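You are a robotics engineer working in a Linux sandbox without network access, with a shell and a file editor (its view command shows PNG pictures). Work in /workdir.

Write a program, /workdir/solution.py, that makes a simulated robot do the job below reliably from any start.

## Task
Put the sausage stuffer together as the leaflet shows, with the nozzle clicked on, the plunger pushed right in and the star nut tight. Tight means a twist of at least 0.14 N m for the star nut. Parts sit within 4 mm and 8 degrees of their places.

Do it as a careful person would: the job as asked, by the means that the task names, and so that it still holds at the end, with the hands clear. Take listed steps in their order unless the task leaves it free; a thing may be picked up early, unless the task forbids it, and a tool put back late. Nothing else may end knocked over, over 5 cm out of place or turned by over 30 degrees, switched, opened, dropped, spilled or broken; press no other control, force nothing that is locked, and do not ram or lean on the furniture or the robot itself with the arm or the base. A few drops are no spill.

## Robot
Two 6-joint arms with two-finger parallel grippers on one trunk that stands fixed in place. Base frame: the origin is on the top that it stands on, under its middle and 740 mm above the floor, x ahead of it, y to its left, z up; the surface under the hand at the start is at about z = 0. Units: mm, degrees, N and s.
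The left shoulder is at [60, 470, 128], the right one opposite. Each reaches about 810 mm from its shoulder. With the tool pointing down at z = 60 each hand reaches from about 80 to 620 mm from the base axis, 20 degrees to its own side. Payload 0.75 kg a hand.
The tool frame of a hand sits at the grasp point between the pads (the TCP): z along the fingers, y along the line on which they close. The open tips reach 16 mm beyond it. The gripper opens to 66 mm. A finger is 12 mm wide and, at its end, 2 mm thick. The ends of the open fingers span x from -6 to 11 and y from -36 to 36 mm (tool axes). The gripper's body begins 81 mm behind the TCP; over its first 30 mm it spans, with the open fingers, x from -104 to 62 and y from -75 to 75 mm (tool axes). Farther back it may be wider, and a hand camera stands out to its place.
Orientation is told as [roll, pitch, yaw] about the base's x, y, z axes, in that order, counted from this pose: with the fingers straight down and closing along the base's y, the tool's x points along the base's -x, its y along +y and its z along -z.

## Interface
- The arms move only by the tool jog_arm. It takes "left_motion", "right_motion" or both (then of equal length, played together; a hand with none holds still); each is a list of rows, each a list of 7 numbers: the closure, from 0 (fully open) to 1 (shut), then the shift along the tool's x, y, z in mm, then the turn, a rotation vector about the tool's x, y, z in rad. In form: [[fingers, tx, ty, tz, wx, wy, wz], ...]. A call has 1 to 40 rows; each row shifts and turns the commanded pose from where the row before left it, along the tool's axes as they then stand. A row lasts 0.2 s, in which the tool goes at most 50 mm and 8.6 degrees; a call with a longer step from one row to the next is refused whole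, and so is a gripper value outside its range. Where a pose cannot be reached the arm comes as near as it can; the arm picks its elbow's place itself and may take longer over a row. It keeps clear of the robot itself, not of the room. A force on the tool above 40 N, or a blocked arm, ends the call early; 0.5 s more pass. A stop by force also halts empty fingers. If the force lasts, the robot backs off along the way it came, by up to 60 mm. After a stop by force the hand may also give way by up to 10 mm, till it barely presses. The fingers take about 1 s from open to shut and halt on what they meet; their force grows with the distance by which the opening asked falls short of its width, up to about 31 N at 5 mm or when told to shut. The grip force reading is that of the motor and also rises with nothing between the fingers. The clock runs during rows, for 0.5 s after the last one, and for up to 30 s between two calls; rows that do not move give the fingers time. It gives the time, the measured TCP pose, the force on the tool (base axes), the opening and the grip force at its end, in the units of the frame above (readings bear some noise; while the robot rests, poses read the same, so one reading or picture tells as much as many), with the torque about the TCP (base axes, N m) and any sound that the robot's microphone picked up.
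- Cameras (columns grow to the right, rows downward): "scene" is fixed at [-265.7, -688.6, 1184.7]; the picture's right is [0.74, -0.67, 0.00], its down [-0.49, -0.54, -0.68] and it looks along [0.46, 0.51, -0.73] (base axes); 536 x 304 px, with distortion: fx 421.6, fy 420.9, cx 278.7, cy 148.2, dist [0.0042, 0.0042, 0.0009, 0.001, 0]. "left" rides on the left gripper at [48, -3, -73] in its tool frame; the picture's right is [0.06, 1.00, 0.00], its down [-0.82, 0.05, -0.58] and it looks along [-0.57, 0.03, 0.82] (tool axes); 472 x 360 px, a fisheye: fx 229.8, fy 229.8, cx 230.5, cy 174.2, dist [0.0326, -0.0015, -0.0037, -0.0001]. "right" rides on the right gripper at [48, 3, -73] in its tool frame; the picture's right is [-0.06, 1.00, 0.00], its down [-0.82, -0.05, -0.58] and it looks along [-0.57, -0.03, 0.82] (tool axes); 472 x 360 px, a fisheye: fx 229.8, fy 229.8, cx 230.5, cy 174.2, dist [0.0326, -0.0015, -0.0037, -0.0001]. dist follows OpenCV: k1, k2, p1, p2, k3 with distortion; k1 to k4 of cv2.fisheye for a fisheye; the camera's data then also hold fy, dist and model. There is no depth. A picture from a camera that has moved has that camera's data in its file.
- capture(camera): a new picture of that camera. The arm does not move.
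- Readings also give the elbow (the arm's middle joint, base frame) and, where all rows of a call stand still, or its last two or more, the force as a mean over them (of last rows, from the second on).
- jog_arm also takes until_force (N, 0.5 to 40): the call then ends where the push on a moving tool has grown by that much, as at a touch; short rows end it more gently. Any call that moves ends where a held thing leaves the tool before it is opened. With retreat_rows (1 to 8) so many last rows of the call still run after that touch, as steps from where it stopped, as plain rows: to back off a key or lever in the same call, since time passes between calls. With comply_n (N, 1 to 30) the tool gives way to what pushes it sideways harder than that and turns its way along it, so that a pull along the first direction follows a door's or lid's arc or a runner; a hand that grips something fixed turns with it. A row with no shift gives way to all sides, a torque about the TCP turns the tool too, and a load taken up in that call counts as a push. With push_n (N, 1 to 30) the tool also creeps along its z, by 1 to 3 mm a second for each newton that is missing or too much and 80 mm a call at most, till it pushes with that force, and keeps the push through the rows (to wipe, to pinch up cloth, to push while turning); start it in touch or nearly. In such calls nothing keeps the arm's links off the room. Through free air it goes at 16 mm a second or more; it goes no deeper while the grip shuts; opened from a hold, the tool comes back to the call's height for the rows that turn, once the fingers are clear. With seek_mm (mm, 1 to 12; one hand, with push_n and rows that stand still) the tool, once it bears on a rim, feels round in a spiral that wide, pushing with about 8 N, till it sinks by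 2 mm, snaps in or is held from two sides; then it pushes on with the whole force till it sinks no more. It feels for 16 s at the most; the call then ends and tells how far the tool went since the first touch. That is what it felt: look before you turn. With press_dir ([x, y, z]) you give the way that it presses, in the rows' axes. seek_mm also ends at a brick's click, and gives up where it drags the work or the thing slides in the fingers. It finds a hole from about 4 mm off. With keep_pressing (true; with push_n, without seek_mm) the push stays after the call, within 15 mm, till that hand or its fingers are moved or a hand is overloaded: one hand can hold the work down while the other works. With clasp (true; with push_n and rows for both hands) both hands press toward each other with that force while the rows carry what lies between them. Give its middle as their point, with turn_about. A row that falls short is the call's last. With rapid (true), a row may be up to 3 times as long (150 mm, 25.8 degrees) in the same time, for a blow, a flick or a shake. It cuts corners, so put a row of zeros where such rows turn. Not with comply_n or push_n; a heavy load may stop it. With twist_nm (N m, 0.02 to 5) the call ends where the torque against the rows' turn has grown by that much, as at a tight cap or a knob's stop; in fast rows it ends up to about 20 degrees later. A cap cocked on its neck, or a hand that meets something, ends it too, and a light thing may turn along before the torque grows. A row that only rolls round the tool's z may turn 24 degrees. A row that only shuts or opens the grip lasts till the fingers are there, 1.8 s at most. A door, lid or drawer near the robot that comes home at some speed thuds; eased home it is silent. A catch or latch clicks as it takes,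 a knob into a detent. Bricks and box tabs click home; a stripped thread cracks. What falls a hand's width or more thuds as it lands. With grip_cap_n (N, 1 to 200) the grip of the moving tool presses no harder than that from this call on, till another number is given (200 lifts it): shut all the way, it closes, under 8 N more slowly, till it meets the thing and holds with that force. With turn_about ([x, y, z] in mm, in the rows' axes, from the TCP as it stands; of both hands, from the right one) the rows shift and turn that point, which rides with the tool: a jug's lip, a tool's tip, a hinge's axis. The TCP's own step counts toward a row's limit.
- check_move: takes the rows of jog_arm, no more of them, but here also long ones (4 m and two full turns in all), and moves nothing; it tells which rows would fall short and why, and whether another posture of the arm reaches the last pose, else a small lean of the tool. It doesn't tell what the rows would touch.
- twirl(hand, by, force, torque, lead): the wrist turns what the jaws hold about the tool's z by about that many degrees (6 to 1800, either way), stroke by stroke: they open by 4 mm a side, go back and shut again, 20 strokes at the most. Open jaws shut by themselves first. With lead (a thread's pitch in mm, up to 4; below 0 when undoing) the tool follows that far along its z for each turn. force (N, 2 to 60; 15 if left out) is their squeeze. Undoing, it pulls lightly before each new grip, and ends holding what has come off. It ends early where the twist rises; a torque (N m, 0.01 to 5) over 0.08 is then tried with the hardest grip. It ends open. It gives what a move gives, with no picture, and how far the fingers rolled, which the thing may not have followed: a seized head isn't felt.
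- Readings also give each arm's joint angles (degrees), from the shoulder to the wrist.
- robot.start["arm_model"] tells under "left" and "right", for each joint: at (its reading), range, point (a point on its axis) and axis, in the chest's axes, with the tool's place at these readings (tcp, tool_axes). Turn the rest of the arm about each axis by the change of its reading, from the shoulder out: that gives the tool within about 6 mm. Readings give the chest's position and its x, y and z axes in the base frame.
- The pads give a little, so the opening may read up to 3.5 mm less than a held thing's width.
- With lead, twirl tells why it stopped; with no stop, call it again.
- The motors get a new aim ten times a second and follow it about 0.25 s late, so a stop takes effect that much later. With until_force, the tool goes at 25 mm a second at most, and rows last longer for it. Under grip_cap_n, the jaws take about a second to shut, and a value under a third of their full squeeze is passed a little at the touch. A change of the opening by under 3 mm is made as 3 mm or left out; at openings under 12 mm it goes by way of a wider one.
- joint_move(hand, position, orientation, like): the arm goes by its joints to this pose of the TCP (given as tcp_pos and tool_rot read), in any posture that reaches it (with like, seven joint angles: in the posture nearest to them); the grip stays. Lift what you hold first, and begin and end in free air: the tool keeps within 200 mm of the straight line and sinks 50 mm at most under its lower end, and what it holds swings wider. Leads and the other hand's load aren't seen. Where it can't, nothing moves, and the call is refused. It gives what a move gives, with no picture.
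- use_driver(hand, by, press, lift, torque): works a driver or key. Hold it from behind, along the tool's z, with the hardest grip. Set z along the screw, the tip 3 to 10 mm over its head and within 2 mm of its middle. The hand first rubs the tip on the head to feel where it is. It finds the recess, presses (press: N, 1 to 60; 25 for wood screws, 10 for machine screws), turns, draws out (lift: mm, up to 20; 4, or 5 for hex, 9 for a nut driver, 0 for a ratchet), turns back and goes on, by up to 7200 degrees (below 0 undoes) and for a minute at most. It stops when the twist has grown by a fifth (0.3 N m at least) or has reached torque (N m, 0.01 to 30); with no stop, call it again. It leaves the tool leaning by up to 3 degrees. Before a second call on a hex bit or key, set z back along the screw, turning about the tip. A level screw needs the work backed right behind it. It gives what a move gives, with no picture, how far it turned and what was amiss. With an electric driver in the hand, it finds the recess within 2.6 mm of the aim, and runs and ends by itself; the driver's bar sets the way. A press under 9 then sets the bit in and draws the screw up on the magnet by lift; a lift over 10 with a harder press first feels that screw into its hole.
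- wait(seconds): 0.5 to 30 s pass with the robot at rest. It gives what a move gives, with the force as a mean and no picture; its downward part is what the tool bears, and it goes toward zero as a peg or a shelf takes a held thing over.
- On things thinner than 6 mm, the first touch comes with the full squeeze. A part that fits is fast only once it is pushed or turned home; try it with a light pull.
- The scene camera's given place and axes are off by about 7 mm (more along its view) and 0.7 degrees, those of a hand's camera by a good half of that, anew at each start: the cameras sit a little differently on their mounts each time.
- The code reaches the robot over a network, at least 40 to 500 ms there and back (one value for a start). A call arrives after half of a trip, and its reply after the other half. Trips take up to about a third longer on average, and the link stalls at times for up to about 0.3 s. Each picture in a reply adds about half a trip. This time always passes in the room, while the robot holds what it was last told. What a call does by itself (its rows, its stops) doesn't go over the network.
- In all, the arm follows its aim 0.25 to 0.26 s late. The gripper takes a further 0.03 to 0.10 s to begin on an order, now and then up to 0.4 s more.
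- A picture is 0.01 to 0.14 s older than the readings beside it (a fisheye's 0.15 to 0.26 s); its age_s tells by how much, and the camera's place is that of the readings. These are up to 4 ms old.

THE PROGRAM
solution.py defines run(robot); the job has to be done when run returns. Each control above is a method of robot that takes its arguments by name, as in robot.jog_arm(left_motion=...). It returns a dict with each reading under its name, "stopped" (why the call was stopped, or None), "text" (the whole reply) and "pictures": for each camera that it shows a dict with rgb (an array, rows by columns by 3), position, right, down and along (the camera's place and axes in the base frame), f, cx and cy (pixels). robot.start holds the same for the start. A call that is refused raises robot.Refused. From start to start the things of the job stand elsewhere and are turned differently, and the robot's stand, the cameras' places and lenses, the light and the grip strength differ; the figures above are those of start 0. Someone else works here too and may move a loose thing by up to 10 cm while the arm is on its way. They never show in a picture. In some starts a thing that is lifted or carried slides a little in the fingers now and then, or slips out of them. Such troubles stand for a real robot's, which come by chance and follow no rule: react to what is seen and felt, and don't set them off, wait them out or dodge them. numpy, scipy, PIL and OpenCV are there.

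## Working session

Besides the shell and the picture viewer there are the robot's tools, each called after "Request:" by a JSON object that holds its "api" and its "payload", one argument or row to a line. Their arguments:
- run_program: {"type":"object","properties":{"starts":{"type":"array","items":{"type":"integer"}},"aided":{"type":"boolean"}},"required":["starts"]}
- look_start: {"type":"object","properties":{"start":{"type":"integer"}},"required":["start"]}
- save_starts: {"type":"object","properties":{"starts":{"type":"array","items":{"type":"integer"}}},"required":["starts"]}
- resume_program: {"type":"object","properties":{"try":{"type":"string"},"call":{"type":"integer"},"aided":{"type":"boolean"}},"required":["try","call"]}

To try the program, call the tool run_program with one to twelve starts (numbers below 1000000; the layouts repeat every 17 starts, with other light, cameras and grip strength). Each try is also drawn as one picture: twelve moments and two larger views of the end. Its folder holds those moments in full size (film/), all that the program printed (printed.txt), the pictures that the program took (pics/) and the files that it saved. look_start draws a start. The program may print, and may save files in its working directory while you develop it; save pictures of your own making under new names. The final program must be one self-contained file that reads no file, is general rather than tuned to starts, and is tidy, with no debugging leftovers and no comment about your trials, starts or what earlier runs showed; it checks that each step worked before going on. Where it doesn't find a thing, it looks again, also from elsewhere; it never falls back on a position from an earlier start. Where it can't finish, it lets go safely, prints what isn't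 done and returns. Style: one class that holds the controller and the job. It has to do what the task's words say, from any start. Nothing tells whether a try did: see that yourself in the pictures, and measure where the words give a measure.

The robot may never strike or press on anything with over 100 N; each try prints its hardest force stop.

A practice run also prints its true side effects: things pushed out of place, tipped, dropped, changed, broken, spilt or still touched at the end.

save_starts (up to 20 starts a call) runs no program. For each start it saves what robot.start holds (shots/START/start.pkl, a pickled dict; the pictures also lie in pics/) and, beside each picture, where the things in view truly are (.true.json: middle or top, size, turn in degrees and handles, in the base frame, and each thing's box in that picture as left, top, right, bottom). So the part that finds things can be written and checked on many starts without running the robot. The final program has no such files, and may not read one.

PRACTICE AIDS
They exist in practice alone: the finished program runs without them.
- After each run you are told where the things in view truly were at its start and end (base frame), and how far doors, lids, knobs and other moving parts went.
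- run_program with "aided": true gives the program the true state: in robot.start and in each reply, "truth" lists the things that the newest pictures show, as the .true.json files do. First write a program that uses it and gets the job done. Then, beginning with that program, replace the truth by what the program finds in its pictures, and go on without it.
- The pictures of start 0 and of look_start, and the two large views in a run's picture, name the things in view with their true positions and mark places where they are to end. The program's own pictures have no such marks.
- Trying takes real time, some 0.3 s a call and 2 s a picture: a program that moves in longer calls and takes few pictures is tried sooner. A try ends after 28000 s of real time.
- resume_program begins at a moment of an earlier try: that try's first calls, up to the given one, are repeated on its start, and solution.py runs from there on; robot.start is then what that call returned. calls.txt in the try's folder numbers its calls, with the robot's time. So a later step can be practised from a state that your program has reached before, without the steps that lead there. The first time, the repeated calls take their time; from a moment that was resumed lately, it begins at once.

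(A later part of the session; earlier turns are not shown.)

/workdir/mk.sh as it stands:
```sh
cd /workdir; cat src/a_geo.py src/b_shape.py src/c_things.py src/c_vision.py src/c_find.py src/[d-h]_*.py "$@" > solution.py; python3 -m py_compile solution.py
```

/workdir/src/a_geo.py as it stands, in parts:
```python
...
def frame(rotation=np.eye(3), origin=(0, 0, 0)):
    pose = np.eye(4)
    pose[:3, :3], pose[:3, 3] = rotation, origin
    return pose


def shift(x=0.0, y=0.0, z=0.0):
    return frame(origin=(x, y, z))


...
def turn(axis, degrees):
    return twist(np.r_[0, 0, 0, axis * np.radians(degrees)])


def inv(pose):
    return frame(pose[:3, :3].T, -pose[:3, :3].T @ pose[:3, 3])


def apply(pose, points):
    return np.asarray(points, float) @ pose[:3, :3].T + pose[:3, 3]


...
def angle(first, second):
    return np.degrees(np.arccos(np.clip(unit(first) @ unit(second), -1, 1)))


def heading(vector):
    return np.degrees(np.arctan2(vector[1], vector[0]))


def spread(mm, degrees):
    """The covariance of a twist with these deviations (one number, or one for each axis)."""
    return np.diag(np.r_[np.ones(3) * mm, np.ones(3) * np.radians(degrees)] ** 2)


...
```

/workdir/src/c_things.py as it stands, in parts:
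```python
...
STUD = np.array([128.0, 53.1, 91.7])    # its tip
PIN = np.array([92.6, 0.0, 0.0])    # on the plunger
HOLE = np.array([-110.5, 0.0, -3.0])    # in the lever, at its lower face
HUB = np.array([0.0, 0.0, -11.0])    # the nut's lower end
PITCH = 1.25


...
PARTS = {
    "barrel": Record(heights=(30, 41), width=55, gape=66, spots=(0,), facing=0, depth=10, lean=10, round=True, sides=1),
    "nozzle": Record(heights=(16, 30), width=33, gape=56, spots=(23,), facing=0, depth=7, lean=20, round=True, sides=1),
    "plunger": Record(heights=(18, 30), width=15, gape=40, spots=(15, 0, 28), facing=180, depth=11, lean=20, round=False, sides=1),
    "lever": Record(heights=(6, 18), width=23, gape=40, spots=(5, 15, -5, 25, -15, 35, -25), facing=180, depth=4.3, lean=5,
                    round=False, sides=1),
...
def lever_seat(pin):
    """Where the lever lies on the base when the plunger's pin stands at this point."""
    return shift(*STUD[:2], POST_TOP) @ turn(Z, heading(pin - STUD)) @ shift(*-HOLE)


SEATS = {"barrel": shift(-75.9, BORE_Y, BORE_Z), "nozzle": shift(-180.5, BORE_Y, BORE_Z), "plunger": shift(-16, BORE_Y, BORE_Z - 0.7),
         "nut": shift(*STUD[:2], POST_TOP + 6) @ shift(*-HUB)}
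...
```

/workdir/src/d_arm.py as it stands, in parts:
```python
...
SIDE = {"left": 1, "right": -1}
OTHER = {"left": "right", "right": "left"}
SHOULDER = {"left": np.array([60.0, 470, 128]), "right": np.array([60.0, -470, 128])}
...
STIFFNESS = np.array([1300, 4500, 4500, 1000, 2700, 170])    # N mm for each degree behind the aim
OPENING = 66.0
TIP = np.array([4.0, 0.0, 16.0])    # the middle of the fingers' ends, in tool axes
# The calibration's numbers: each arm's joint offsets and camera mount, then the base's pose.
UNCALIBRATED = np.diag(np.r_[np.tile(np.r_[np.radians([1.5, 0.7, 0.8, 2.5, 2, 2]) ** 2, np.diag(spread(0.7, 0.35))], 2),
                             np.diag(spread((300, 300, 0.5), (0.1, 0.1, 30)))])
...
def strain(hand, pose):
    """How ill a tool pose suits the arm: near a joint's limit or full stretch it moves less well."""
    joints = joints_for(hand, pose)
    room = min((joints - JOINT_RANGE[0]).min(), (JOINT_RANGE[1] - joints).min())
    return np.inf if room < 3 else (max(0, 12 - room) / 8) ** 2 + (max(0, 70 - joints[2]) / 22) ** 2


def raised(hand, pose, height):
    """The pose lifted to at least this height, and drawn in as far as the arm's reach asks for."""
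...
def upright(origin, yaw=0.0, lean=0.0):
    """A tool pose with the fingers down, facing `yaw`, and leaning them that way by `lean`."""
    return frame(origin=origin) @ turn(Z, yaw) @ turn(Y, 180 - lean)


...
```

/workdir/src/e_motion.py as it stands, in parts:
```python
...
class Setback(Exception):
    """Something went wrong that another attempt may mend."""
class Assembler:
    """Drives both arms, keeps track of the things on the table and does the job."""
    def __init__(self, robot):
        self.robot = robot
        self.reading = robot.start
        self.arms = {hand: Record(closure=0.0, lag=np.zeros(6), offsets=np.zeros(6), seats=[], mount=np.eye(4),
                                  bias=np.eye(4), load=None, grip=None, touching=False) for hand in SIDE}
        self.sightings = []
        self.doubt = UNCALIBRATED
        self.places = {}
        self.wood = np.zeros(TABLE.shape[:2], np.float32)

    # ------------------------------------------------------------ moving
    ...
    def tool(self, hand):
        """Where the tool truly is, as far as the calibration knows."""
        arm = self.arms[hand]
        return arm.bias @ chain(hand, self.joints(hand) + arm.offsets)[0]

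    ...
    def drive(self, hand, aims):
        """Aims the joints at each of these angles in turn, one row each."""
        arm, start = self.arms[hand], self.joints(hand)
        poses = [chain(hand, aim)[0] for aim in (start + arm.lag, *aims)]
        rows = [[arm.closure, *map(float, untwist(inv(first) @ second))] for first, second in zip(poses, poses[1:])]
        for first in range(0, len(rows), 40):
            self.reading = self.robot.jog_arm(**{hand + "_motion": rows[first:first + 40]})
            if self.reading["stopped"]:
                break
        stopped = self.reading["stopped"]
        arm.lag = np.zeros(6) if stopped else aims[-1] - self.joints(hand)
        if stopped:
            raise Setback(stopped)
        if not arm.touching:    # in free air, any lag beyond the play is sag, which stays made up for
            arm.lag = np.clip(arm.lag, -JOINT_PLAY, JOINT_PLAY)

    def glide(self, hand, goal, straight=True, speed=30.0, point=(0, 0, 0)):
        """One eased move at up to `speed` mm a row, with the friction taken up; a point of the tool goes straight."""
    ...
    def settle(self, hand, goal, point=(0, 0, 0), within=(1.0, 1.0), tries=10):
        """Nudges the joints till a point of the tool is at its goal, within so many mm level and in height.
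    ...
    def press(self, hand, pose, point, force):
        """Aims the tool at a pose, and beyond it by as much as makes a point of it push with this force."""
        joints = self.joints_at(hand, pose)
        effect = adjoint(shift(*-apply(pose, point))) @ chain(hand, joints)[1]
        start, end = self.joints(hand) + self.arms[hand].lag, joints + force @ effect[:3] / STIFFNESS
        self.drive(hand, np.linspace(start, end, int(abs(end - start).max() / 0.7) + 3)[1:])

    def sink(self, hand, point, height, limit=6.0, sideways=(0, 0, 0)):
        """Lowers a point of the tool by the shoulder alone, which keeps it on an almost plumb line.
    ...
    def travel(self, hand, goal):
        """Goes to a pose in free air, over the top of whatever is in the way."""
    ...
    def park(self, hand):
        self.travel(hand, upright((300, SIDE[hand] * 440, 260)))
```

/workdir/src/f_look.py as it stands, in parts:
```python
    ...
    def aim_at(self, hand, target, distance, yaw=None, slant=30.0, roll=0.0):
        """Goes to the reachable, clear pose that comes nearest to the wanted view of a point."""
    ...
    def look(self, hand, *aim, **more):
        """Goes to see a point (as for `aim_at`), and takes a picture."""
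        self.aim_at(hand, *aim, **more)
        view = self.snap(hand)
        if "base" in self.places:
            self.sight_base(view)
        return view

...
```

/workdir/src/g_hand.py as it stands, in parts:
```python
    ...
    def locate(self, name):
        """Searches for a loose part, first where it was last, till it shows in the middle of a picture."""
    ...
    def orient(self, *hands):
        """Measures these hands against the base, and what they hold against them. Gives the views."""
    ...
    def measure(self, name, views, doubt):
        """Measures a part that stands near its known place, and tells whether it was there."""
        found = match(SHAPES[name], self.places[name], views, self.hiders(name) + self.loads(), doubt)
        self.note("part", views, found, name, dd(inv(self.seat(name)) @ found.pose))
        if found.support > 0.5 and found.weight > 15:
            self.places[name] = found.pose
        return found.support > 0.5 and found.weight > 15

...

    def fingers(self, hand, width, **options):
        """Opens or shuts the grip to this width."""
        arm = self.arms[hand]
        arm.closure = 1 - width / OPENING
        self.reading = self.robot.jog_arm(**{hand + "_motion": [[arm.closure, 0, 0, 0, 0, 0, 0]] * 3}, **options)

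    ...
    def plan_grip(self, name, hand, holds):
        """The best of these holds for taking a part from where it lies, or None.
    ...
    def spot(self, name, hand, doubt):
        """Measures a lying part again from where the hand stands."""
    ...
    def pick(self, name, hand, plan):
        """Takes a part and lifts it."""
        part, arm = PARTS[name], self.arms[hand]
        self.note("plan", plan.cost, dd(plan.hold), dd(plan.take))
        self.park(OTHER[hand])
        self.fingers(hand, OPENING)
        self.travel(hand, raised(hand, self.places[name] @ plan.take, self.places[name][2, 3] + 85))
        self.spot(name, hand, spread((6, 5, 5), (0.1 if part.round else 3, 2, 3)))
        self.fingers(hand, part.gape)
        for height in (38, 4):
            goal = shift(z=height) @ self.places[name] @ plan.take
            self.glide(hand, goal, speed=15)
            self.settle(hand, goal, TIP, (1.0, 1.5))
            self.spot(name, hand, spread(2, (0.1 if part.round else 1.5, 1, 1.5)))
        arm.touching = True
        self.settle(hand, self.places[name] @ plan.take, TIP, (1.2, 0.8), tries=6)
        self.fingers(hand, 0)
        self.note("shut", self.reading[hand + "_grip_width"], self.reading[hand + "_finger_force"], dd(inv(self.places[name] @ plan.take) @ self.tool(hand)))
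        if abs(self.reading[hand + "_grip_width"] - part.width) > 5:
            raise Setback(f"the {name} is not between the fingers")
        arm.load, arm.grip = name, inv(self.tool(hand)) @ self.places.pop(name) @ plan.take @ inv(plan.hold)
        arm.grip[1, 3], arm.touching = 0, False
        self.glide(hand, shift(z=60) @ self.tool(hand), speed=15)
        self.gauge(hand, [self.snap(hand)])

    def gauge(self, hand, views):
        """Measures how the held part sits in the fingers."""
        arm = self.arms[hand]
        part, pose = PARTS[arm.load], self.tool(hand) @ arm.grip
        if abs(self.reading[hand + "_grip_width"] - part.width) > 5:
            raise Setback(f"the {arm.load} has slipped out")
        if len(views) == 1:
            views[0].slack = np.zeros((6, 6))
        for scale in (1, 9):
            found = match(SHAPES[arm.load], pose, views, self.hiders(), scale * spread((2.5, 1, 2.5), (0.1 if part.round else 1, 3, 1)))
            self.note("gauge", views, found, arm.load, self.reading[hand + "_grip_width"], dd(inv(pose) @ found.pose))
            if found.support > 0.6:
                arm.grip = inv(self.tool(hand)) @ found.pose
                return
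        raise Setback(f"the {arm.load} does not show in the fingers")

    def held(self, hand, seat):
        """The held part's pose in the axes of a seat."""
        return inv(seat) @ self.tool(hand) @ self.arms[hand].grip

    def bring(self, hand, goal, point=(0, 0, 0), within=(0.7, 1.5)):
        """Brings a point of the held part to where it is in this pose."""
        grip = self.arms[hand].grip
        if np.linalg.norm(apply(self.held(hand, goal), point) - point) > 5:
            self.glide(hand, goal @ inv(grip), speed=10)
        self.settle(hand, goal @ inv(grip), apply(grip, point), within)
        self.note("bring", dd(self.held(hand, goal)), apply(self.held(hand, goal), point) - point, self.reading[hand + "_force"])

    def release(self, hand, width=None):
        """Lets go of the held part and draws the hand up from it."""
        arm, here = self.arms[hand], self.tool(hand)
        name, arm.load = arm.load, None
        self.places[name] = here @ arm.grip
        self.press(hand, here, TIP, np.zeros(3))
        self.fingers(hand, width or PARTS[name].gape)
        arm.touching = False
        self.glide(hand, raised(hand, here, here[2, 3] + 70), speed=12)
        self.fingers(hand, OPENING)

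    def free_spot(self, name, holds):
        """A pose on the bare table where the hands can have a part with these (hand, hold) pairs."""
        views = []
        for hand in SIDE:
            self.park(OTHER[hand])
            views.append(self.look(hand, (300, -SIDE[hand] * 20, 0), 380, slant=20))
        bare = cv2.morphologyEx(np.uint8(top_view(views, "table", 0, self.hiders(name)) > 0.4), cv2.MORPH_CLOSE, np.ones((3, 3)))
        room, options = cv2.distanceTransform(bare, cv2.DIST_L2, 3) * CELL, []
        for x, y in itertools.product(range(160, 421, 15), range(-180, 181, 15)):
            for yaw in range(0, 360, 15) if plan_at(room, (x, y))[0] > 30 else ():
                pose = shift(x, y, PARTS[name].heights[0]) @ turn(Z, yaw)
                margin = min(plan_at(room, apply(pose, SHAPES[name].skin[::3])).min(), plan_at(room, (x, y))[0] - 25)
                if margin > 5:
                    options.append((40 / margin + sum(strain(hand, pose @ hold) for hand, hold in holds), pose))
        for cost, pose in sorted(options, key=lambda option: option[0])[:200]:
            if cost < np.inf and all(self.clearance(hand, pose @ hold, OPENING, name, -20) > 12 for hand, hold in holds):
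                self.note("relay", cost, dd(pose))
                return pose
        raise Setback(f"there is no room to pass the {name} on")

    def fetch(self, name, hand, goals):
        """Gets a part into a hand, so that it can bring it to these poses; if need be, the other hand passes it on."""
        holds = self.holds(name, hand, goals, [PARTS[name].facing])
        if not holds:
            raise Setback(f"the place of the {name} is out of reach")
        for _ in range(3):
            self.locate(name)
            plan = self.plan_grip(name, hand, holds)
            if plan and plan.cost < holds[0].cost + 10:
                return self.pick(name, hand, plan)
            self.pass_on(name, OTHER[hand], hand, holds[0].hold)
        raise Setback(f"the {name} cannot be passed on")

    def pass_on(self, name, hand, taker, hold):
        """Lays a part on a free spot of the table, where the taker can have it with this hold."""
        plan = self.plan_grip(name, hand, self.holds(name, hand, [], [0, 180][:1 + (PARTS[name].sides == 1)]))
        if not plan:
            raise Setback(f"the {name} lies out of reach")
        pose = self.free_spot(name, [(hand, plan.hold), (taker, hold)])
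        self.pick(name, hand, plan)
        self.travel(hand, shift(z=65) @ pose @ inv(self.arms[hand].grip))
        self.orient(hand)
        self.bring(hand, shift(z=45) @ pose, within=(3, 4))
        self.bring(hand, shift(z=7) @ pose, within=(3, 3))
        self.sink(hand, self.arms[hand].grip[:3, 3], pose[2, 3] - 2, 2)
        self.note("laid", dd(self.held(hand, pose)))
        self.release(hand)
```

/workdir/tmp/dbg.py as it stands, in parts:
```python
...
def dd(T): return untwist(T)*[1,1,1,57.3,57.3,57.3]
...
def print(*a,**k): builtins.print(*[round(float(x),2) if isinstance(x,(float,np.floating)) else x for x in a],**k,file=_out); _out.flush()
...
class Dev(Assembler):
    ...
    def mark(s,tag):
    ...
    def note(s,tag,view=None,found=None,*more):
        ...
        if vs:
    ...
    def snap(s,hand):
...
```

```bash
cd /workdir && cp -r src tmp/src_old2 && cat > src/h_job.py <<'E'

    # ------------------------------------------------------------ the job

    def seat(self, name):
        """Where a part belongs; the lever's place goes with the plunger's pin."""
        base = self.places["base"]
        if name == "lever":
            return base @ lever_seat(apply(inv(base) @ self.places["plunger"], PIN))
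        return base @ SEATS[name]

    def check(self, name, views, doubt, mm=3.0, degrees=4.0):
        """Measures a part and makes sure that it sits in its place."""
        if not self.measure(name, views, doubt):
            raise Setback(f"the {name} does not show in its place")
        miss = inv(self.seat(name)) @ self.places[name]
        axes = {"barrel": [X], "nozzle": [X], "nut": [Z]}.get(name, [X, Z])
        if np.linalg.norm(miss[:3, 3]) > mm or max(angle(miss[:3, :3] @ axis, axis) for axis in axes) > degrees:
            raise Setback(f"the {name} does not sit in its place")

    def fit_barrel(self):
        """Lowers the barrel with the front cradle between its collar and its shoulder."""
        hand, seat = "left", self.seat("barrel")
        arm, neck = self.arms[hand], (-57, 0, 0)
        self.fetch("barrel", hand, [seat, shift(z=60) @ seat])
        seat = self.seat("barrel")
        self.travel(hand, seat @ shift(5, 0, 72) @ inv(arm.grip))
        self.orient(hand)
        self.bring(hand, seat @ shift(5, 0, 55), within=(1.5, 3))
        self.bring(hand, seat @ shift(2, 0, 31), neck)
        self.orient(hand)
        arm.touching = True
        # The shoulder feels along the cradle till the collar is past its top, then leaves it to clear the slot's floor.
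        self.glide(hand, seat @ shift(-2, 0, 30) @ inv(arm.grip), speed=5)
        self.note("down", dd(self.held(hand, seat)), self.reading[hand + "_force"])
        self.sink(hand, apply(arm.grip, neck), seat[2, 3] + 21, 3, -2 * seat[:3, 0])
        self.orient(hand)
        self.note("down", dd(self.held(hand, seat)), self.reading[hand + "_force"])
        if apply(self.held(hand, seat), neck)[2] > 23:
            raise Setback("the barrel's collar rests on the cradle")
        for height in (19.5, 6):
            self.glide(hand, seat @ shift(1.2, 0, height) @ inv(arm.grip), speed=5)
            self.note("down", dd(self.held(hand, seat)), self.reading[hand + "_force"])
        for side in (-1, 1, -1):
            self.sink(hand, arm.grip[:3, 3], seat[2, 3] - 3, 3, 1.5 * side * seat[:3, 0])
            self.orient(hand)
            self.note("down", dd(self.held(hand, seat)), self.reading[hand + "_force"])
            if apply(self.held(hand, seat), neck)[2] < 2.2:
                self.release(hand)
                return self.check("barrel", self.orient(hand), spread(2, (0.1, 1.5, 1)), degrees=2.0)
        raise Setback("the barrel jams in the cradles")

    def fit_nozzle(self):
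        """Pushes the nozzle on the barrel's outlet, harder and harder, till it clicks."""
        hand, seat = "left", self.seat("nozzle")
        arm, mouth = self.arms[hand], (42.5, 0, 0)
        self.fetch("nozzle", hand, [seat, seat @ shift(-30, 0, 30)])
        seat = self.seat("nozzle")
        self.travel(hand, seat @ shift(-45, 0, 25) @ inv(arm.grip))
        self.orient(hand)
        self.bring(hand, seat @ shift(-26, 0, 0), mouth, (1, 1))
        self.orient(hand)
        self.bring(hand, seat @ shift(-19, 0, 0), mouth, (0.9, 0.9))
        arm.touching, arm.way_out, self.clicked = True, -35 * seat[:3, 0], False
        for force in (2, 4, 7, 10, 14, 18, 22, 25, 28):
            depth = self.held(hand, seat)[0, 3]
            self.press(hand, seat @ shift(min(depth + 2, 0)) @ inv(arm.grip), apply(arm.grip, mouth), force * seat[:3, 0] - force / 10 * Z)
            self.note("push", force, dd(self.held(hand, seat)), self.reading[hand + "_force"])
            if self.clicked:
                return self.release(hand)
            if force >= 10 and self.held(hand, seat)[0, 3] < -10:
                break
        raise Setback("the nozzle does not click on")

    def check_nozzle(self):
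        seat = self.seat("nozzle")
        view = self.look("left", apply(seat, (45, 0, 0)), 190, heading(seat[:, 0]) + 50, 30)
        self.check("barrel", [view], spread(1.5, (0.1, 0.7, 0.7)))
        self.check("nozzle", [view], spread(2.5, (0.1, 1.5, 1.5)), 3.5, 6.0)

    def fit_plunger(self):
        """Lays the plunger's rod in the guide and slides its head into the barrel, watched by the other hand."""
        hand, watcher, seat = "right", "left", self.seat("plunger")
        arm, head, entry = self.arms[hand], (-108, 0, 0), shift(133, 0, 0.7)
        self.fetch("plunger", hand, [seat @ entry @ shift(z=50), seat @ entry @ shift(-55)])
        self.mark("plungerheld")
        seat = self.seat("plunger")
        entry = seat @ entry
        self.travel(hand, entry @ shift(z=65) @ inv(arm.grip))
        self.orient(hand)
        self.bring(hand, entry @ shift(z=45), within=(1.5, 3))
        self.aim_at(watcher, apply(entry, (-100, 0, 0)), 210, heading(seat[:, 0]) + 70, 45)
        self.orient(hand, watcher)
        self.bring(hand, entry @ shift(z=18), (-68, 0, 0))
        self.sink(hand, apply(arm.grip, (-68, 0, 0)), seat[2, 3] + 4, 3)
        arm.touching = False
        self.bring(hand, entry, head, (1.2, 1.2))
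        self.orient(hand, watcher)
        self.bring(hand, entry @ shift(-4), head, (1.2, 1.2))
        for depth in (10, 17, 27, 40):
            arm.way_out = seat[:3, 0] * depth
            self.glide(hand, entry @ shift(-depth) @ inv(arm.grip), speed=5)
            self.note("slide", depth, dd(self.held(hand, entry)), self.reading[hand + "_force"])
            if self.held(hand, entry)[0, 3] > 7 - depth:
                break
        self.orient(hand, watcher)
        self.note("in", dd(self.held(hand, entry)), self.reading[hand + "_force"])
        arm.way_out = -seat[:3, 0] * self.held(hand, entry)[0, 3]
        if self.held(hand, entry)[0, 3] > -28:
            raise Setback("the plunger's head catches on the barrel")
        self.release(hand)

    def push_plunger(self):
        """Pushes the plunger right in, with the fingers against the end of its rod."""
        hand, seat = "right", self.seat("plunger")
        arm, pusher = self.arms[hand], upright((108, 0, -6), 180, 22) @ shift(1.3, 0, -16)
        self.park("left")
        self.travel(hand, seat @ shift((inv(seat) @ self.places["plunger"])[0, 3] + 15, 0, 45) @ pusher)
        self.measure("plunger", self.orient(hand), spread((6, 0.5, 0.5), (1.5, 0.3, 0.3)))
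        out = max((inv(seat) @ self.places["plunger"])[0, 3], 1)
        self.fingers(hand, 6)
        self.glide(hand, seat @ shift(out + 10) @ pusher, speed=12)
        self.settle(hand, seat @ shift(out + 10) @ pusher, TIP, (1.5, 1.5))
        for depth in np.linspace(out, 1, int(out / 25) + 2):
            self.glide(hand, seat @ shift(depth) @ pusher, speed=8)
            self.places["plunger"] = seat @ shift(depth)
            self.note("shove", depth, dd(inv(seat) @ self.tool(hand) @ inv(pusher)), self.reading[hand + "_force"])
        arm.touching = True
        for force in (4, 8):
            self.press(hand, seat @ shift(-1) @ pusher, TIP, -force * seat[:3, 0])
            self.note("shove", force, dd(inv(seat) @ self.tool(hand) @ inv(pusher)), self.reading[hand + "_force"])
        self.press(hand, self.tool(hand), TIP, np.zeros(3))
        arm.touching = False
        self.glide(hand, seat @ shift(15) @ pusher, speed=10)
        self.glide(hand, seat @ shift(15, 0, 45) @ pusher, speed=15)
        self.fingers(hand, OPENING)
        self.check("plunger", self.orient(hand), spread((6, 0.5, 0.5), (1.5, 0.3, 0.3)), 2.5, 6.0)

    def onto_stud(self, hand, seat, mouth):
        """Lines the mouth of the held part's hole up over the stud, by the cameras of both hands, and sinks it on."""
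        arm, tip = self.arms[hand], apply(self.places["base"], STUD)
        for aside in (0 * X, 0 * X, X, -X, Y, -Y):
            aim = tip + 1.3 * aside
            hover = shift(*aim - apply(seat, mouth)) @ seat
            for height, within in ((10, (1, 2)), (4, (0.4, 1.5)), (4, (0.3, 1.5)), (4, (0.3, 1.5))):
                self.bring(hand, shift(z=height) @ hover, mouth, within)
                self.orient(hand, OTHER[hand])
                miss = apply(self.tool(hand) @ arm.grip, mouth) - aim
                self.note("over", miss)
                if np.hypot(*miss[:2]) < 0.6 and 1 < miss[2] < 7:
                    break
            self.sink(hand, apply(arm.grip, mouth), tip[2] - 7, 3)
            self.orient(hand, OTHER[hand])
            miss = apply(self.tool(hand) @ arm.grip, mouth) - tip
            self.note("on", miss)
            if miss[2] < -3 and np.hypot(*miss[:2]) < 4:
                return
            arm.touching = False
            self.glide(hand, shift(z=10) @ self.tool(hand), speed=8)
        raise Setback(f"the {arm.load} does not go on the stud")

    def fit_lever(self):
        """Sinks the lever's hole on the stud, then its slot on the plunger's pin."""
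        hand, watcher, seat = "left", "right", self.seat("lever")
        arm, stud = self.arms[hand], apply(self.places["base"], STUD)
        self.fetch("lever", hand, [seat, shift(z=50) @ seat])
        self.mark("leverheld")
        seat = self.seat("lever")
        self.travel(hand, shift(z=65) @ seat @ inv(arm.grip))
        self.orient(hand)
        self.bring(hand, shift(z=40) @ seat, HOLE, (1.5, 3))
        self.aim_at(watcher, stud, 190, heading(seat[:, 0]) - 90, 50)
        self.orient(hand, watcher)
        self.onto_stud(hand, seat @ turn(Y, -2), HOLE)
        self.sink(hand, arm.grip[:3, 3], seat[2, 3] + 1, 3)
        self.orient(hand, watcher)
        self.note("down", dd(self.held(hand, seat)), self.reading[hand + "_force"])
        if self.held(hand, seat)[2, 3] > 8:
            raise Setback("the lever does not go down on the pin")
        self.release(hand, 34)
        views = self.orient(hand, watcher)
        self.check("lever", views, spread((1.5, 2, 4), (3, 3, 1.5)), 3.5)
        self.measure("plunger", views, spread((3, 0.5, 0.5), (1.5, 0.3, 0.3)))

    def nut_plan(self):
        """The hand that is nearer to the stud, the nut's seat as it faces that hand, and the ends of a stroke."""
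        middle = self.seat("nut")[:3, 3]
        hand = min(SIDE, key=lambda hand: np.linalg.norm(middle - SHOULDER[hand]))
        seat = shift(*middle) @ turn(Z, heading(middle - SHOULDER[hand]))
        return hand, seat, [shift(z=15) @ seat @ turn(Z, side * SWING) for side in (1, -1)]

    def clear_nut(self):
        """Moves the nut aside if the nozzle, once it is on, would bar the way to it."""
        if not self.arms["left"].load:
            self.locate("nut")
        if self.arms["left"].load or np.linalg.norm((self.places["nut"] - self.seat("nozzle"))[:2, 3]) < 150:
            hand, _, ends = self.nut_plan()
            self.pass_on("nut", "left", hand, self.holds("nut", hand, ends, [0])[0].hold)

    def start_nut(self):
        """Sinks the nut on the stud and gives it a first turn."""
        hand, seat, ends = self.nut_plan()
        arm, watcher, stud = self.arms[hand], OTHER[hand], apply(self.places["base"], STUD)
        self.fetch("nut", hand, ends)
        self.mark("nutheld")
        seat = seat @ turn(Z, -20 * SIDE[hand])
        self.travel(hand, shift(z=60) @ seat @ inv(arm.grip))
        self.orient(hand)
        self.bring(hand, shift(z=35) @ seat, HUB, (1.5, 3))
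        self.aim_at(watcher, stud, 190, heading(stud - SHOULDER[watcher]), 60)
        self.orient(hand, watcher)
        self.onto_stud(hand, seat, HUB)
        self.glide(hand, frame(ends[1][:3, :3], (self.tool(hand) @ arm.grip)[:3, 3]) @ inv(arm.grip), speed=15, point=arm.grip[:3, 3])
        self.release(hand, 44)
        self.check("nut", self.orient(hand, watcher), spread((2, 2, 3), (2, 2, 20)), 11.0, 8.0)

    def tighten_nut(self):
        """Turns the nut down stroke by stroke, till its twist is well beyond what the arm's own friction shows."""
        hand, seat, ends = self.nut_plan()
        arm, hold = self.arms[hand], self.holds("nut", hand, ends, [0])[0].hold

        def tool_at(swing):
            return frame(seat[:3, :3], self.places["nut"][:3, 3]) @ turn(Z, swing) @ hold

        def swing_to(swing):
            self.glide(hand, tool_at(swing), speed=21, point=inv(hold)[:3, 3])
            return self.reading[hand + "_torque"][2]

        self.park(OTHER[hand])
        self.travel(hand, shift(z=45) @ tool_at(SWING))
        self.spot("nut", hand, spread(3, (0.3, 0.3, 20)))
        idle, twists = np.mean([swing_to(swing) for swing in (SWING, -SWING)][1:]), [0.0]
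        for stroke in range(50):
            self.fingers(hand, 44)
            arm.touching = False
            swing_to(SWING)
            if stroke % 3 == 0:
                self.spot("nut", hand, spread(1.5, (0.3, 0.3, 20)))
            self.settle(hand, tool_at(SWING), TIP, (1.5, 2), tries=5)
            self.fingers(hand, 0)
            arm.touching = True
            down = self.places["nut"][2, 3] < seat[2, 3] + 3
            twists.append(max(swing_to(swing) for swing in np.linspace(SWING, -SWING, 5 if down else 2)[1:]) - idle)
            self.note("stroke", stroke, twists[-1], idle, self.places["nut"][2, 3] - seat[2, 3], self.reading[hand + "_grip_width"])
            if down and twists[-2] > 0.1 and twists[-1] > TIGHT + 0.04:
                break
        self.fingers(hand, 44)
        self.withdraw(hand)
        if twists[-1] < TIGHT:
            raise Setback("the nut does not come tight")
        self.check("nut", self.orient(hand), spread(2, (1, 1, 20)))

    def run(self):
        steps = ((self.find_base, "finding the base"), (self.survey, "finding the parts"),
                 (self.fit_barrel, "seating the barrel"), (self.clear_nut, "moving the nut aside"),
                 (self.fit_nozzle, "clicking the nozzle on"), (self.check_nozzle, "checking the nozzle"),
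                 (self.fit_plunger, "putting the plunger in"), (self.push_plunger, "pushing the plunger right in"),
                 (self.fit_lever, "putting the lever on"), (self.start_nut, "starting the nut"),
                 (self.tighten_nut, "tightening the nut"))
        for index, (step, what) in enumerate(steps):
            if index < getattr(self, "done", 0): continue  # self.note(
            if not self.attempt(step, what):
                print("Not done:", ", ".join(what for _, what in steps[index:]))
                break
            self.done = index + 1  # self.note(
            self.mark(step.__name__)
        else:
            print("The stuffer is put together.")
        self.attempt(self.finish, "clearing the hands")

    def attempt(self, step, what):
        """Does a step, again after each setback, and tells whether it worked in the end."""
        for count in range(ATTEMPTS):
            try:
                if count:
                    self.recover()
                step()
                return True
            except (Setback, self.robot.Refused) as setback:
                print(f"Setback while {what}: {setback}")
        return False

    def recover(self):
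        """Takes stock of what the hands still hold, and brings them out into free air."""
        for hand, arm in self.arms.items():
            if arm.load and not self.gripping(hand):
                self.places[arm.load], arm.load = self.tool(hand) @ arm.grip, None
            if not arm.load:
                self.fingers(hand, min(max(self.reading[hand + "_grip_width"] + 12, 40), OPENING))
            elif arm.way_out is not None:
                self.glide(hand, shift(*arm.way_out) @ self.tool(hand), speed=5)
            self.withdraw(hand)

    def finish(self):
        """Lays down whatever is still held and parks both hands."""
        for hand, arm in self.arms.items():
            if arm.load:
                self.recover()
            if arm.load:
                self.lay_down(hand, self.free_spot(arm.load, [(hand, inv(arm.grip))]))
        for hand in SIDE:
            self.park(hand)


def run(robot):
    Assembler(robot).run()
E
python3 - <<'E'
p='/workdir/src/g_hand.py'; s=open(p).read()
a=s.index('    def release('); b=s.index('    def free_spot(')
s=s[:a]+'''    def release(self, hand, width=None):
        """Lets go of the held part and draws the hand up from it."""
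        arm, here = self.arms[hand], self.tool(hand)
        name, arm.load = arm.load, None
        self.places[name] = here @ arm.grip
        self.press(hand, here, TIP, np.zeros(3))
        self.fingers(hand, width or PARTS[name].gape)
        self.withdraw(hand)

    def withdraw(self, hand):
        """Draws a hand straight up into free air, where it opens if it is empty."""
        arm, here = self.arms[hand], self.tool(hand)
        arm.touching, arm.way_out = False, None
        self.glide(hand, raised(hand, here, min(here[2, 3] + 70, 170)), speed=12)
        if not arm.load:
            self.fingers(hand, OPENING)

'''+s[b:]
a=s.index('    def fetch(')
s=s[:a]+'''    def fetch(self, name, hand, goals):
        """Gets a part into a hand, so that it can bring it to these poses; if need be, the other hand passes it on."""
        arm, other, holds = self.arms[hand], OTHER[hand], self.holds(name, hand, goals, [PARTS[name].facing])
        if not holds:
            raise Setback(f"the place of the {name} is out of reach")
        if arm.load:
            self.park(other)
            self.gauge(hand, [self.snap(hand)])
            if max(strain(hand, goal @ inv(arm.grip)) for goal in goals) < np.inf:
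                return
            self.pass_on(name, hand, hand, holds[0].hold)
        for _ in range(3):
            if not self.arms[other].load:
                self.locate(name)
                plan = self.plan_grip(name, hand, holds)
                if plan and plan.cost < holds[0].cost + 10:
                    return self.pick(name, hand, plan)
            self.pass_on(name, other, hand, holds[0].hold)
        raise Setback(f"the {name} cannot be passed on")

    def pass_on(self, name, hand, taker, hold):
        """Lays a part on a free spot of the table, where the taker can have it with this hold."""
        arm = self.arms[hand]
        if arm.load:
            return self.lay_down(hand, self.free_spot(name, [(hand, inv(arm.grip)), (taker, hold)]))
        plan = self.plan_grip(name, hand, self.holds(name, hand, [], [0, 180][:1 + (PARTS[name].sides == 1)]))
        if not plan:
            raise Setback(f"the {name} lies out of reach")
        pose = self.free_spot(name, [(hand, plan.hold), (taker, hold)])
        self.pick(name, hand, plan)
        self.lay_down(hand, pose)

    def lay_down(self, hand, pose):
        """Lays the held part on the table in this pose."""
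        arm = self.arms[hand]
        self.park(OTHER[hand])
        self.travel(hand, shift(z=65) @ pose @ inv(arm.grip))
        self.orient(hand)
        self.bring(hand, shift(z=45) @ pose, within=(3, 4))
        self.bring(hand, shift(z=7) @ pose, within=(3, 3))
        self.sink(hand, arm.grip[:3, 3], pose[2, 3] - 2, 2)
        self.note("laid", dd(self.held(hand, pose)))
        self.release(hand)
'''
s=s.replace('''        if abs(self.reading[hand + "_grip_width"] - part.width) > 5:
            raise Setback(f"the {arm.load} has slipped out")''','''        if not self.gripping(hand):
            raise Setback(f"the {arm.load} has slipped out")''')
s=s.replace('''    def gauge(self''','''    def gripping(self, hand):
        return abs(self.reading[hand + "_grip_width"] - PARTS[self.arms[hand].load].width) < 5

    def gauge(self''')
s=s.replace('''    def fingers(self, hand, width, **options):''','''    def fingers(self, hand, width):''').replace('''0, 0, 0, 0, 0, 0]] * 3}, **options)''','''0, 0, 0, 0, 0, 0]] * 3})''')
open(p,'w').write(s)
p='/workdir/src/e_motion.py'; s=open(p).read()
s=s.replace('''            if self.reading["stopped"]:
                break''','''            self.clicked |= "heard: snap" in self.reading["text"]
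            if self.reading["stopped"]:
                break''')
s=s.replace('load=None, grip=None, touching=False)','load=None, grip=None, touching=False, way_out=None)').replace('''        self.places = {}
''','''        self.places = {}
        self.clicked = False
''')
open(p,'w').write(s)
p='/workdir/src/c_things.py'; s=open(p).read()
s=s.replace('PITCH = 1.25\n','TIGHT = 0.14    # N m\n')
open(p,'w').write(s)
p='/workdir/src/d_arm.py'; s=open(p).read()
s=s.replace('OPENING = 66.0\n','OPENING = 66.0\nSWING = 40.0    # how far the hand turns to either side in a stroke on the nut\nATTEMPTS = 6\n')
open(p,'w').write(s)
E
cat > tmp/x3.py <<'E'
def script(a): a.run()
E
sh mk.sh tmp/dbg.py tmp/x3.py; grep -n "PITCH" src/*
```

```text
(no output)
```

Request:
{"api": "run_program", "payload": {
  "starts": [0,4,5,15],
  "aided": true
}}

```text
start 0: the program ran to its end; ended at 1618 s after 950 calls; force stops 0; side effects: none; picture: runs/024_start0/film.png
truly, at the start (base frame, mm): stuffer barrel middle [273.0, 259.0, 42.0], turned 10.0 degrees; plunger middle [308.0, -132.0, 33.0], turned -83.0 degrees; stuffer lever middle [570.0, -306.0, 8.0], turned -90.0 degrees; sausage nozzle middle [446.0, 379.0, 30.0], turned -141.0 degrees; star nut middle [448.0, 276.0, 11.0], turned 154.0 degrees; plunger rest middle [307.0, -124.0, 14.0], turned -83.0 degrees; barrel rest middle [269.0, 260.0, 15.0], turned -80.0 degrees; nozzle rest middle [444.0, 374.0, 13.0], turned -121.0 degrees; lever rest middle [561.0, -272.0, 8.0], turned 180.0 degrees; leaflet middle [703.0, 117.0, 133.0], turned -89.0 degrees
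truly, at the end (base frame, mm): stuffer barrel middle [420.0, 119.0, 68.0], turned -1.0 degrees; plunger middle [420.0, 58.0, 68.0], turned -90.0 degrees; stuffer lever middle [400.0, -21.0, 78.0], turned 144.0 degrees; sausage nozzle middle [419.0, 225.0, 69.0], turned -121.0 degrees; star nut middle [490.0, -85.0, 93.0], turned 91.0 degrees; nozzle rest middle [444.0, 374.0, 13.0], turned -121.0 degrees; barrel rest middle [271.0, 261.0, 15.0], turned -80.0 degrees; lever rest middle [561.0, -272.0, 8.0], turned 180.0 degrees; plunger rest middle [304.0, -125.0, 14.0], turned -84.0 degrees

start 4: the simulator could not run this start; take another

start 5: the simulator could not run this start; take another

start 15: the simulator could not run this start; take another
```

```bash
cd /workdir; cat > st.sh <<'E'
# summary of the runs with this number
for r in /workdir/runs/$1_start*; do echo "== $(basename $r) $(grep -a MARK $r/dbg.txt | tail -1)"; grep -a "Setback\|Not done\|put together\|TEXT\|Error" $r/dbg.txt | grep -av "heard: snap" | sed 's/  */ /g' | cut -c1-${2:-130}; done
E
sh st.sh 024
```

```text
== 024_start0 MARK tighten_nut call 949 t=1612
Setback while putting the plunger in: the plunger's head catches on the barrel
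The stuffer is put together.
== 024_start15 MARK fit_barrel call 131 t=265
Setback while moving the nut aside: there is no room to pass the nut on
Setback while moving the nut aside: there is no room to pass the nut on
Setback while moving the nut aside: there is no room to pass the nut on
== 024_start4 MARK fit_barrel call 120 t=237
Setback while moving the nut aside: there is no room to pass the nut on
Setback while moving the nut aside: there is no room to pass the nut on
Setback while moving the nut aside: there is no room to pass the nut on
Setback while moving the nut aside: there is no room to pass the nut on
== 024_start5 MARK plungerheld call 223 t=464
Setback while moving the nut aside: the nut has moved
```

```bash
cd /workdir && ls -la --time-style=full-iso solution.py runs/023_start2/dbg.txt runs/024_start*/ | cut -c24-120; tail -3 runs/024_start*/dbg.txt | cut -c1-150; tail -2 runs/024_start*/calls.txt; cat runs/024_start4/printed.txt | tail; uptime; free -m; df -h /workdir | tail -1
```

```text
t  4076 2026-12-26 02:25:17.672010442 +0000 runs/023_start2/dbg.txt
t 82919 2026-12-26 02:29:15.893913823 +0000 solution.py



nt     4096 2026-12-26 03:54:14.634380330 +0000 .
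nt     4096 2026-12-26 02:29:38.942194818 +0000 ..
nt    18804 1970-01-01 00:00:00.000000000 +0000 calls.txt
nt    30943 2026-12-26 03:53:36.482378936 +0000 dbg.txt
nt     4096 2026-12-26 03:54:14.414380322 +0000 film
nt  1509208 1970-01-01 00:00:00.000000000 +0000 film.png
nt 95687328 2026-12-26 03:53:36.478378936 +0000 log.pkl
nt    12288 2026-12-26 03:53:33.667814876 +0000 pics
nt        0 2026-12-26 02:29:39.154194826 +0000 printed.txt
nt    82919 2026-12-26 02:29:38.829989426 +0000 solution.py
nt   420518 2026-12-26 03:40:23.302349946 +0000 state_check_nozzle.pkl
nt   419162 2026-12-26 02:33:52.505339356 +0000 state_clear_nut.pkl
nt   412037 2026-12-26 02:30:50.191703933 +0000 state_find_base.pkl
nt   416805 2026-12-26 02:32:44.796460972 +0000 state_fit_barrel.pkl
nt   424393 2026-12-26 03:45:55.650362093 +0000 state_fit_lever.pkl
nt   419911 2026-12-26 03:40:19.759620057 +0000 state_fit_nozzle.pkl
nt   421552 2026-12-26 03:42:30.940563058 +0000 state_fit_plunger.pkl
nt   424233 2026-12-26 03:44:26.191467609 +0000 state_leverheld.pkl
nt   427202 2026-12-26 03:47:29.166365511 +0000 state_nutheld.pkl
nt   421256 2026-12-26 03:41:50.614410042 +0000 state_plungerheld.pkl
nt   421419 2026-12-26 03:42:51.031512961 +0000 state_push_plunger.pkl
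nt   427370 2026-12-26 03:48:50.295525647 +0000 state_start_nut.pkl
nt   415895 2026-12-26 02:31:32.540573369 +0000 state_survey.pkl
nt   427360 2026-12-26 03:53:34.045109384 +0000 state_tighten_nut.pkl



nt   4096 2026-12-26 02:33:10.338202544 +0000 .
nt   4096 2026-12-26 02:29:38.942194818 +0000 ..
nt  12288 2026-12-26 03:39:57.406101059 +0000 .link
nt   6859 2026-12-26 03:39:57.334348997 +0000 dbg.txt
nt   4096 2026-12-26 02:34:28.151092651 +0000 pics
nt      0 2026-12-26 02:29:38.771853990 +0000 printed.txt
nt  82919 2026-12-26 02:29:38.311073937 +0000 solution.py
nt 412042 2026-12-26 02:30:55.703745844 +0000 state_find_base.pkl
nt 416802 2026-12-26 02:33:10.342202544 +0000 state_fit_barrel.pkl
nt 415899 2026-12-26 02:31:39.587321508 +0000 state_survey.pkl



nt   4096 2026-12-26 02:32:59.090202133 +0000 .
nt   4096 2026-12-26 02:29:38.942194818 +0000 ..
nt  12288 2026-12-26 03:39:40.170348369 +0000 .link
nt   7079 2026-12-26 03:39:40.038348365 +0000 dbg.txt
nt   4096 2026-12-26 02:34:27.813273971 +0000 pics
nt      0 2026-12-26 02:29:39.266194830 +0000 printed.txt
nt  82919 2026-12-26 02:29:38.945805179 +0000 solution.py
nt 412043 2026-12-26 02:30:53.358197538 +0000 state_find_base.pkl
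nt 417545 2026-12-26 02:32:59.092336180 +0000 state_fit_barrel.pkl
nt 416641 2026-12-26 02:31:38.282199180 +0000 state_survey.pkl



nt   4096 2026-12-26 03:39:57.254348994 +0000 .
nt   4096 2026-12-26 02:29:38.942194818 +0000 ..
nt  12288 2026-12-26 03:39:57.507765353 +0000 .link
nt   9113 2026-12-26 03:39:57.258348994 +0000 dbg.txt
nt   4096 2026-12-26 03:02:09.778266119 +0000 pics
nt      0 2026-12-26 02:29:36.401521791 +0000 printed.txt
nt  82919 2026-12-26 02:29:36.105902129 +0000 solution.py
nt 420516 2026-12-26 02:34:07.876891460 +0000 state_check_nozzle.pkl
nt 419027 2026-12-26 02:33:04.432933801 +0000 state_clear_nut.pkl
nt 412041 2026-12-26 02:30:42.262197132 +0000 state_find_base.pkl
nt 416800 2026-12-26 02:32:19.770200696 +0000 state_fit_barrel.pkl
nt 419906 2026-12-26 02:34:03.518204488 +0000 state_fit_nozzle.pkl
nt 421260 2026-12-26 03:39:57.258348994 +0000 state_plungerheld.pkl
nt 415896 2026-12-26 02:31:16.962198401 +0000 state_survey.pkl
949 1612.3 s capture
950 1617.5 s jog_arm
 03:55:00 up  4:09,  0 users,  load average: 0.04, 0.51, 3.50
               total        used        free      shared  buff/cache   available
Mem:            3984         301        3581          13         323        3683
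Swap:              0           0           0
/dev/vda        252G  2.7G   79G   4% /tail: option used in invalid context -- 3
```

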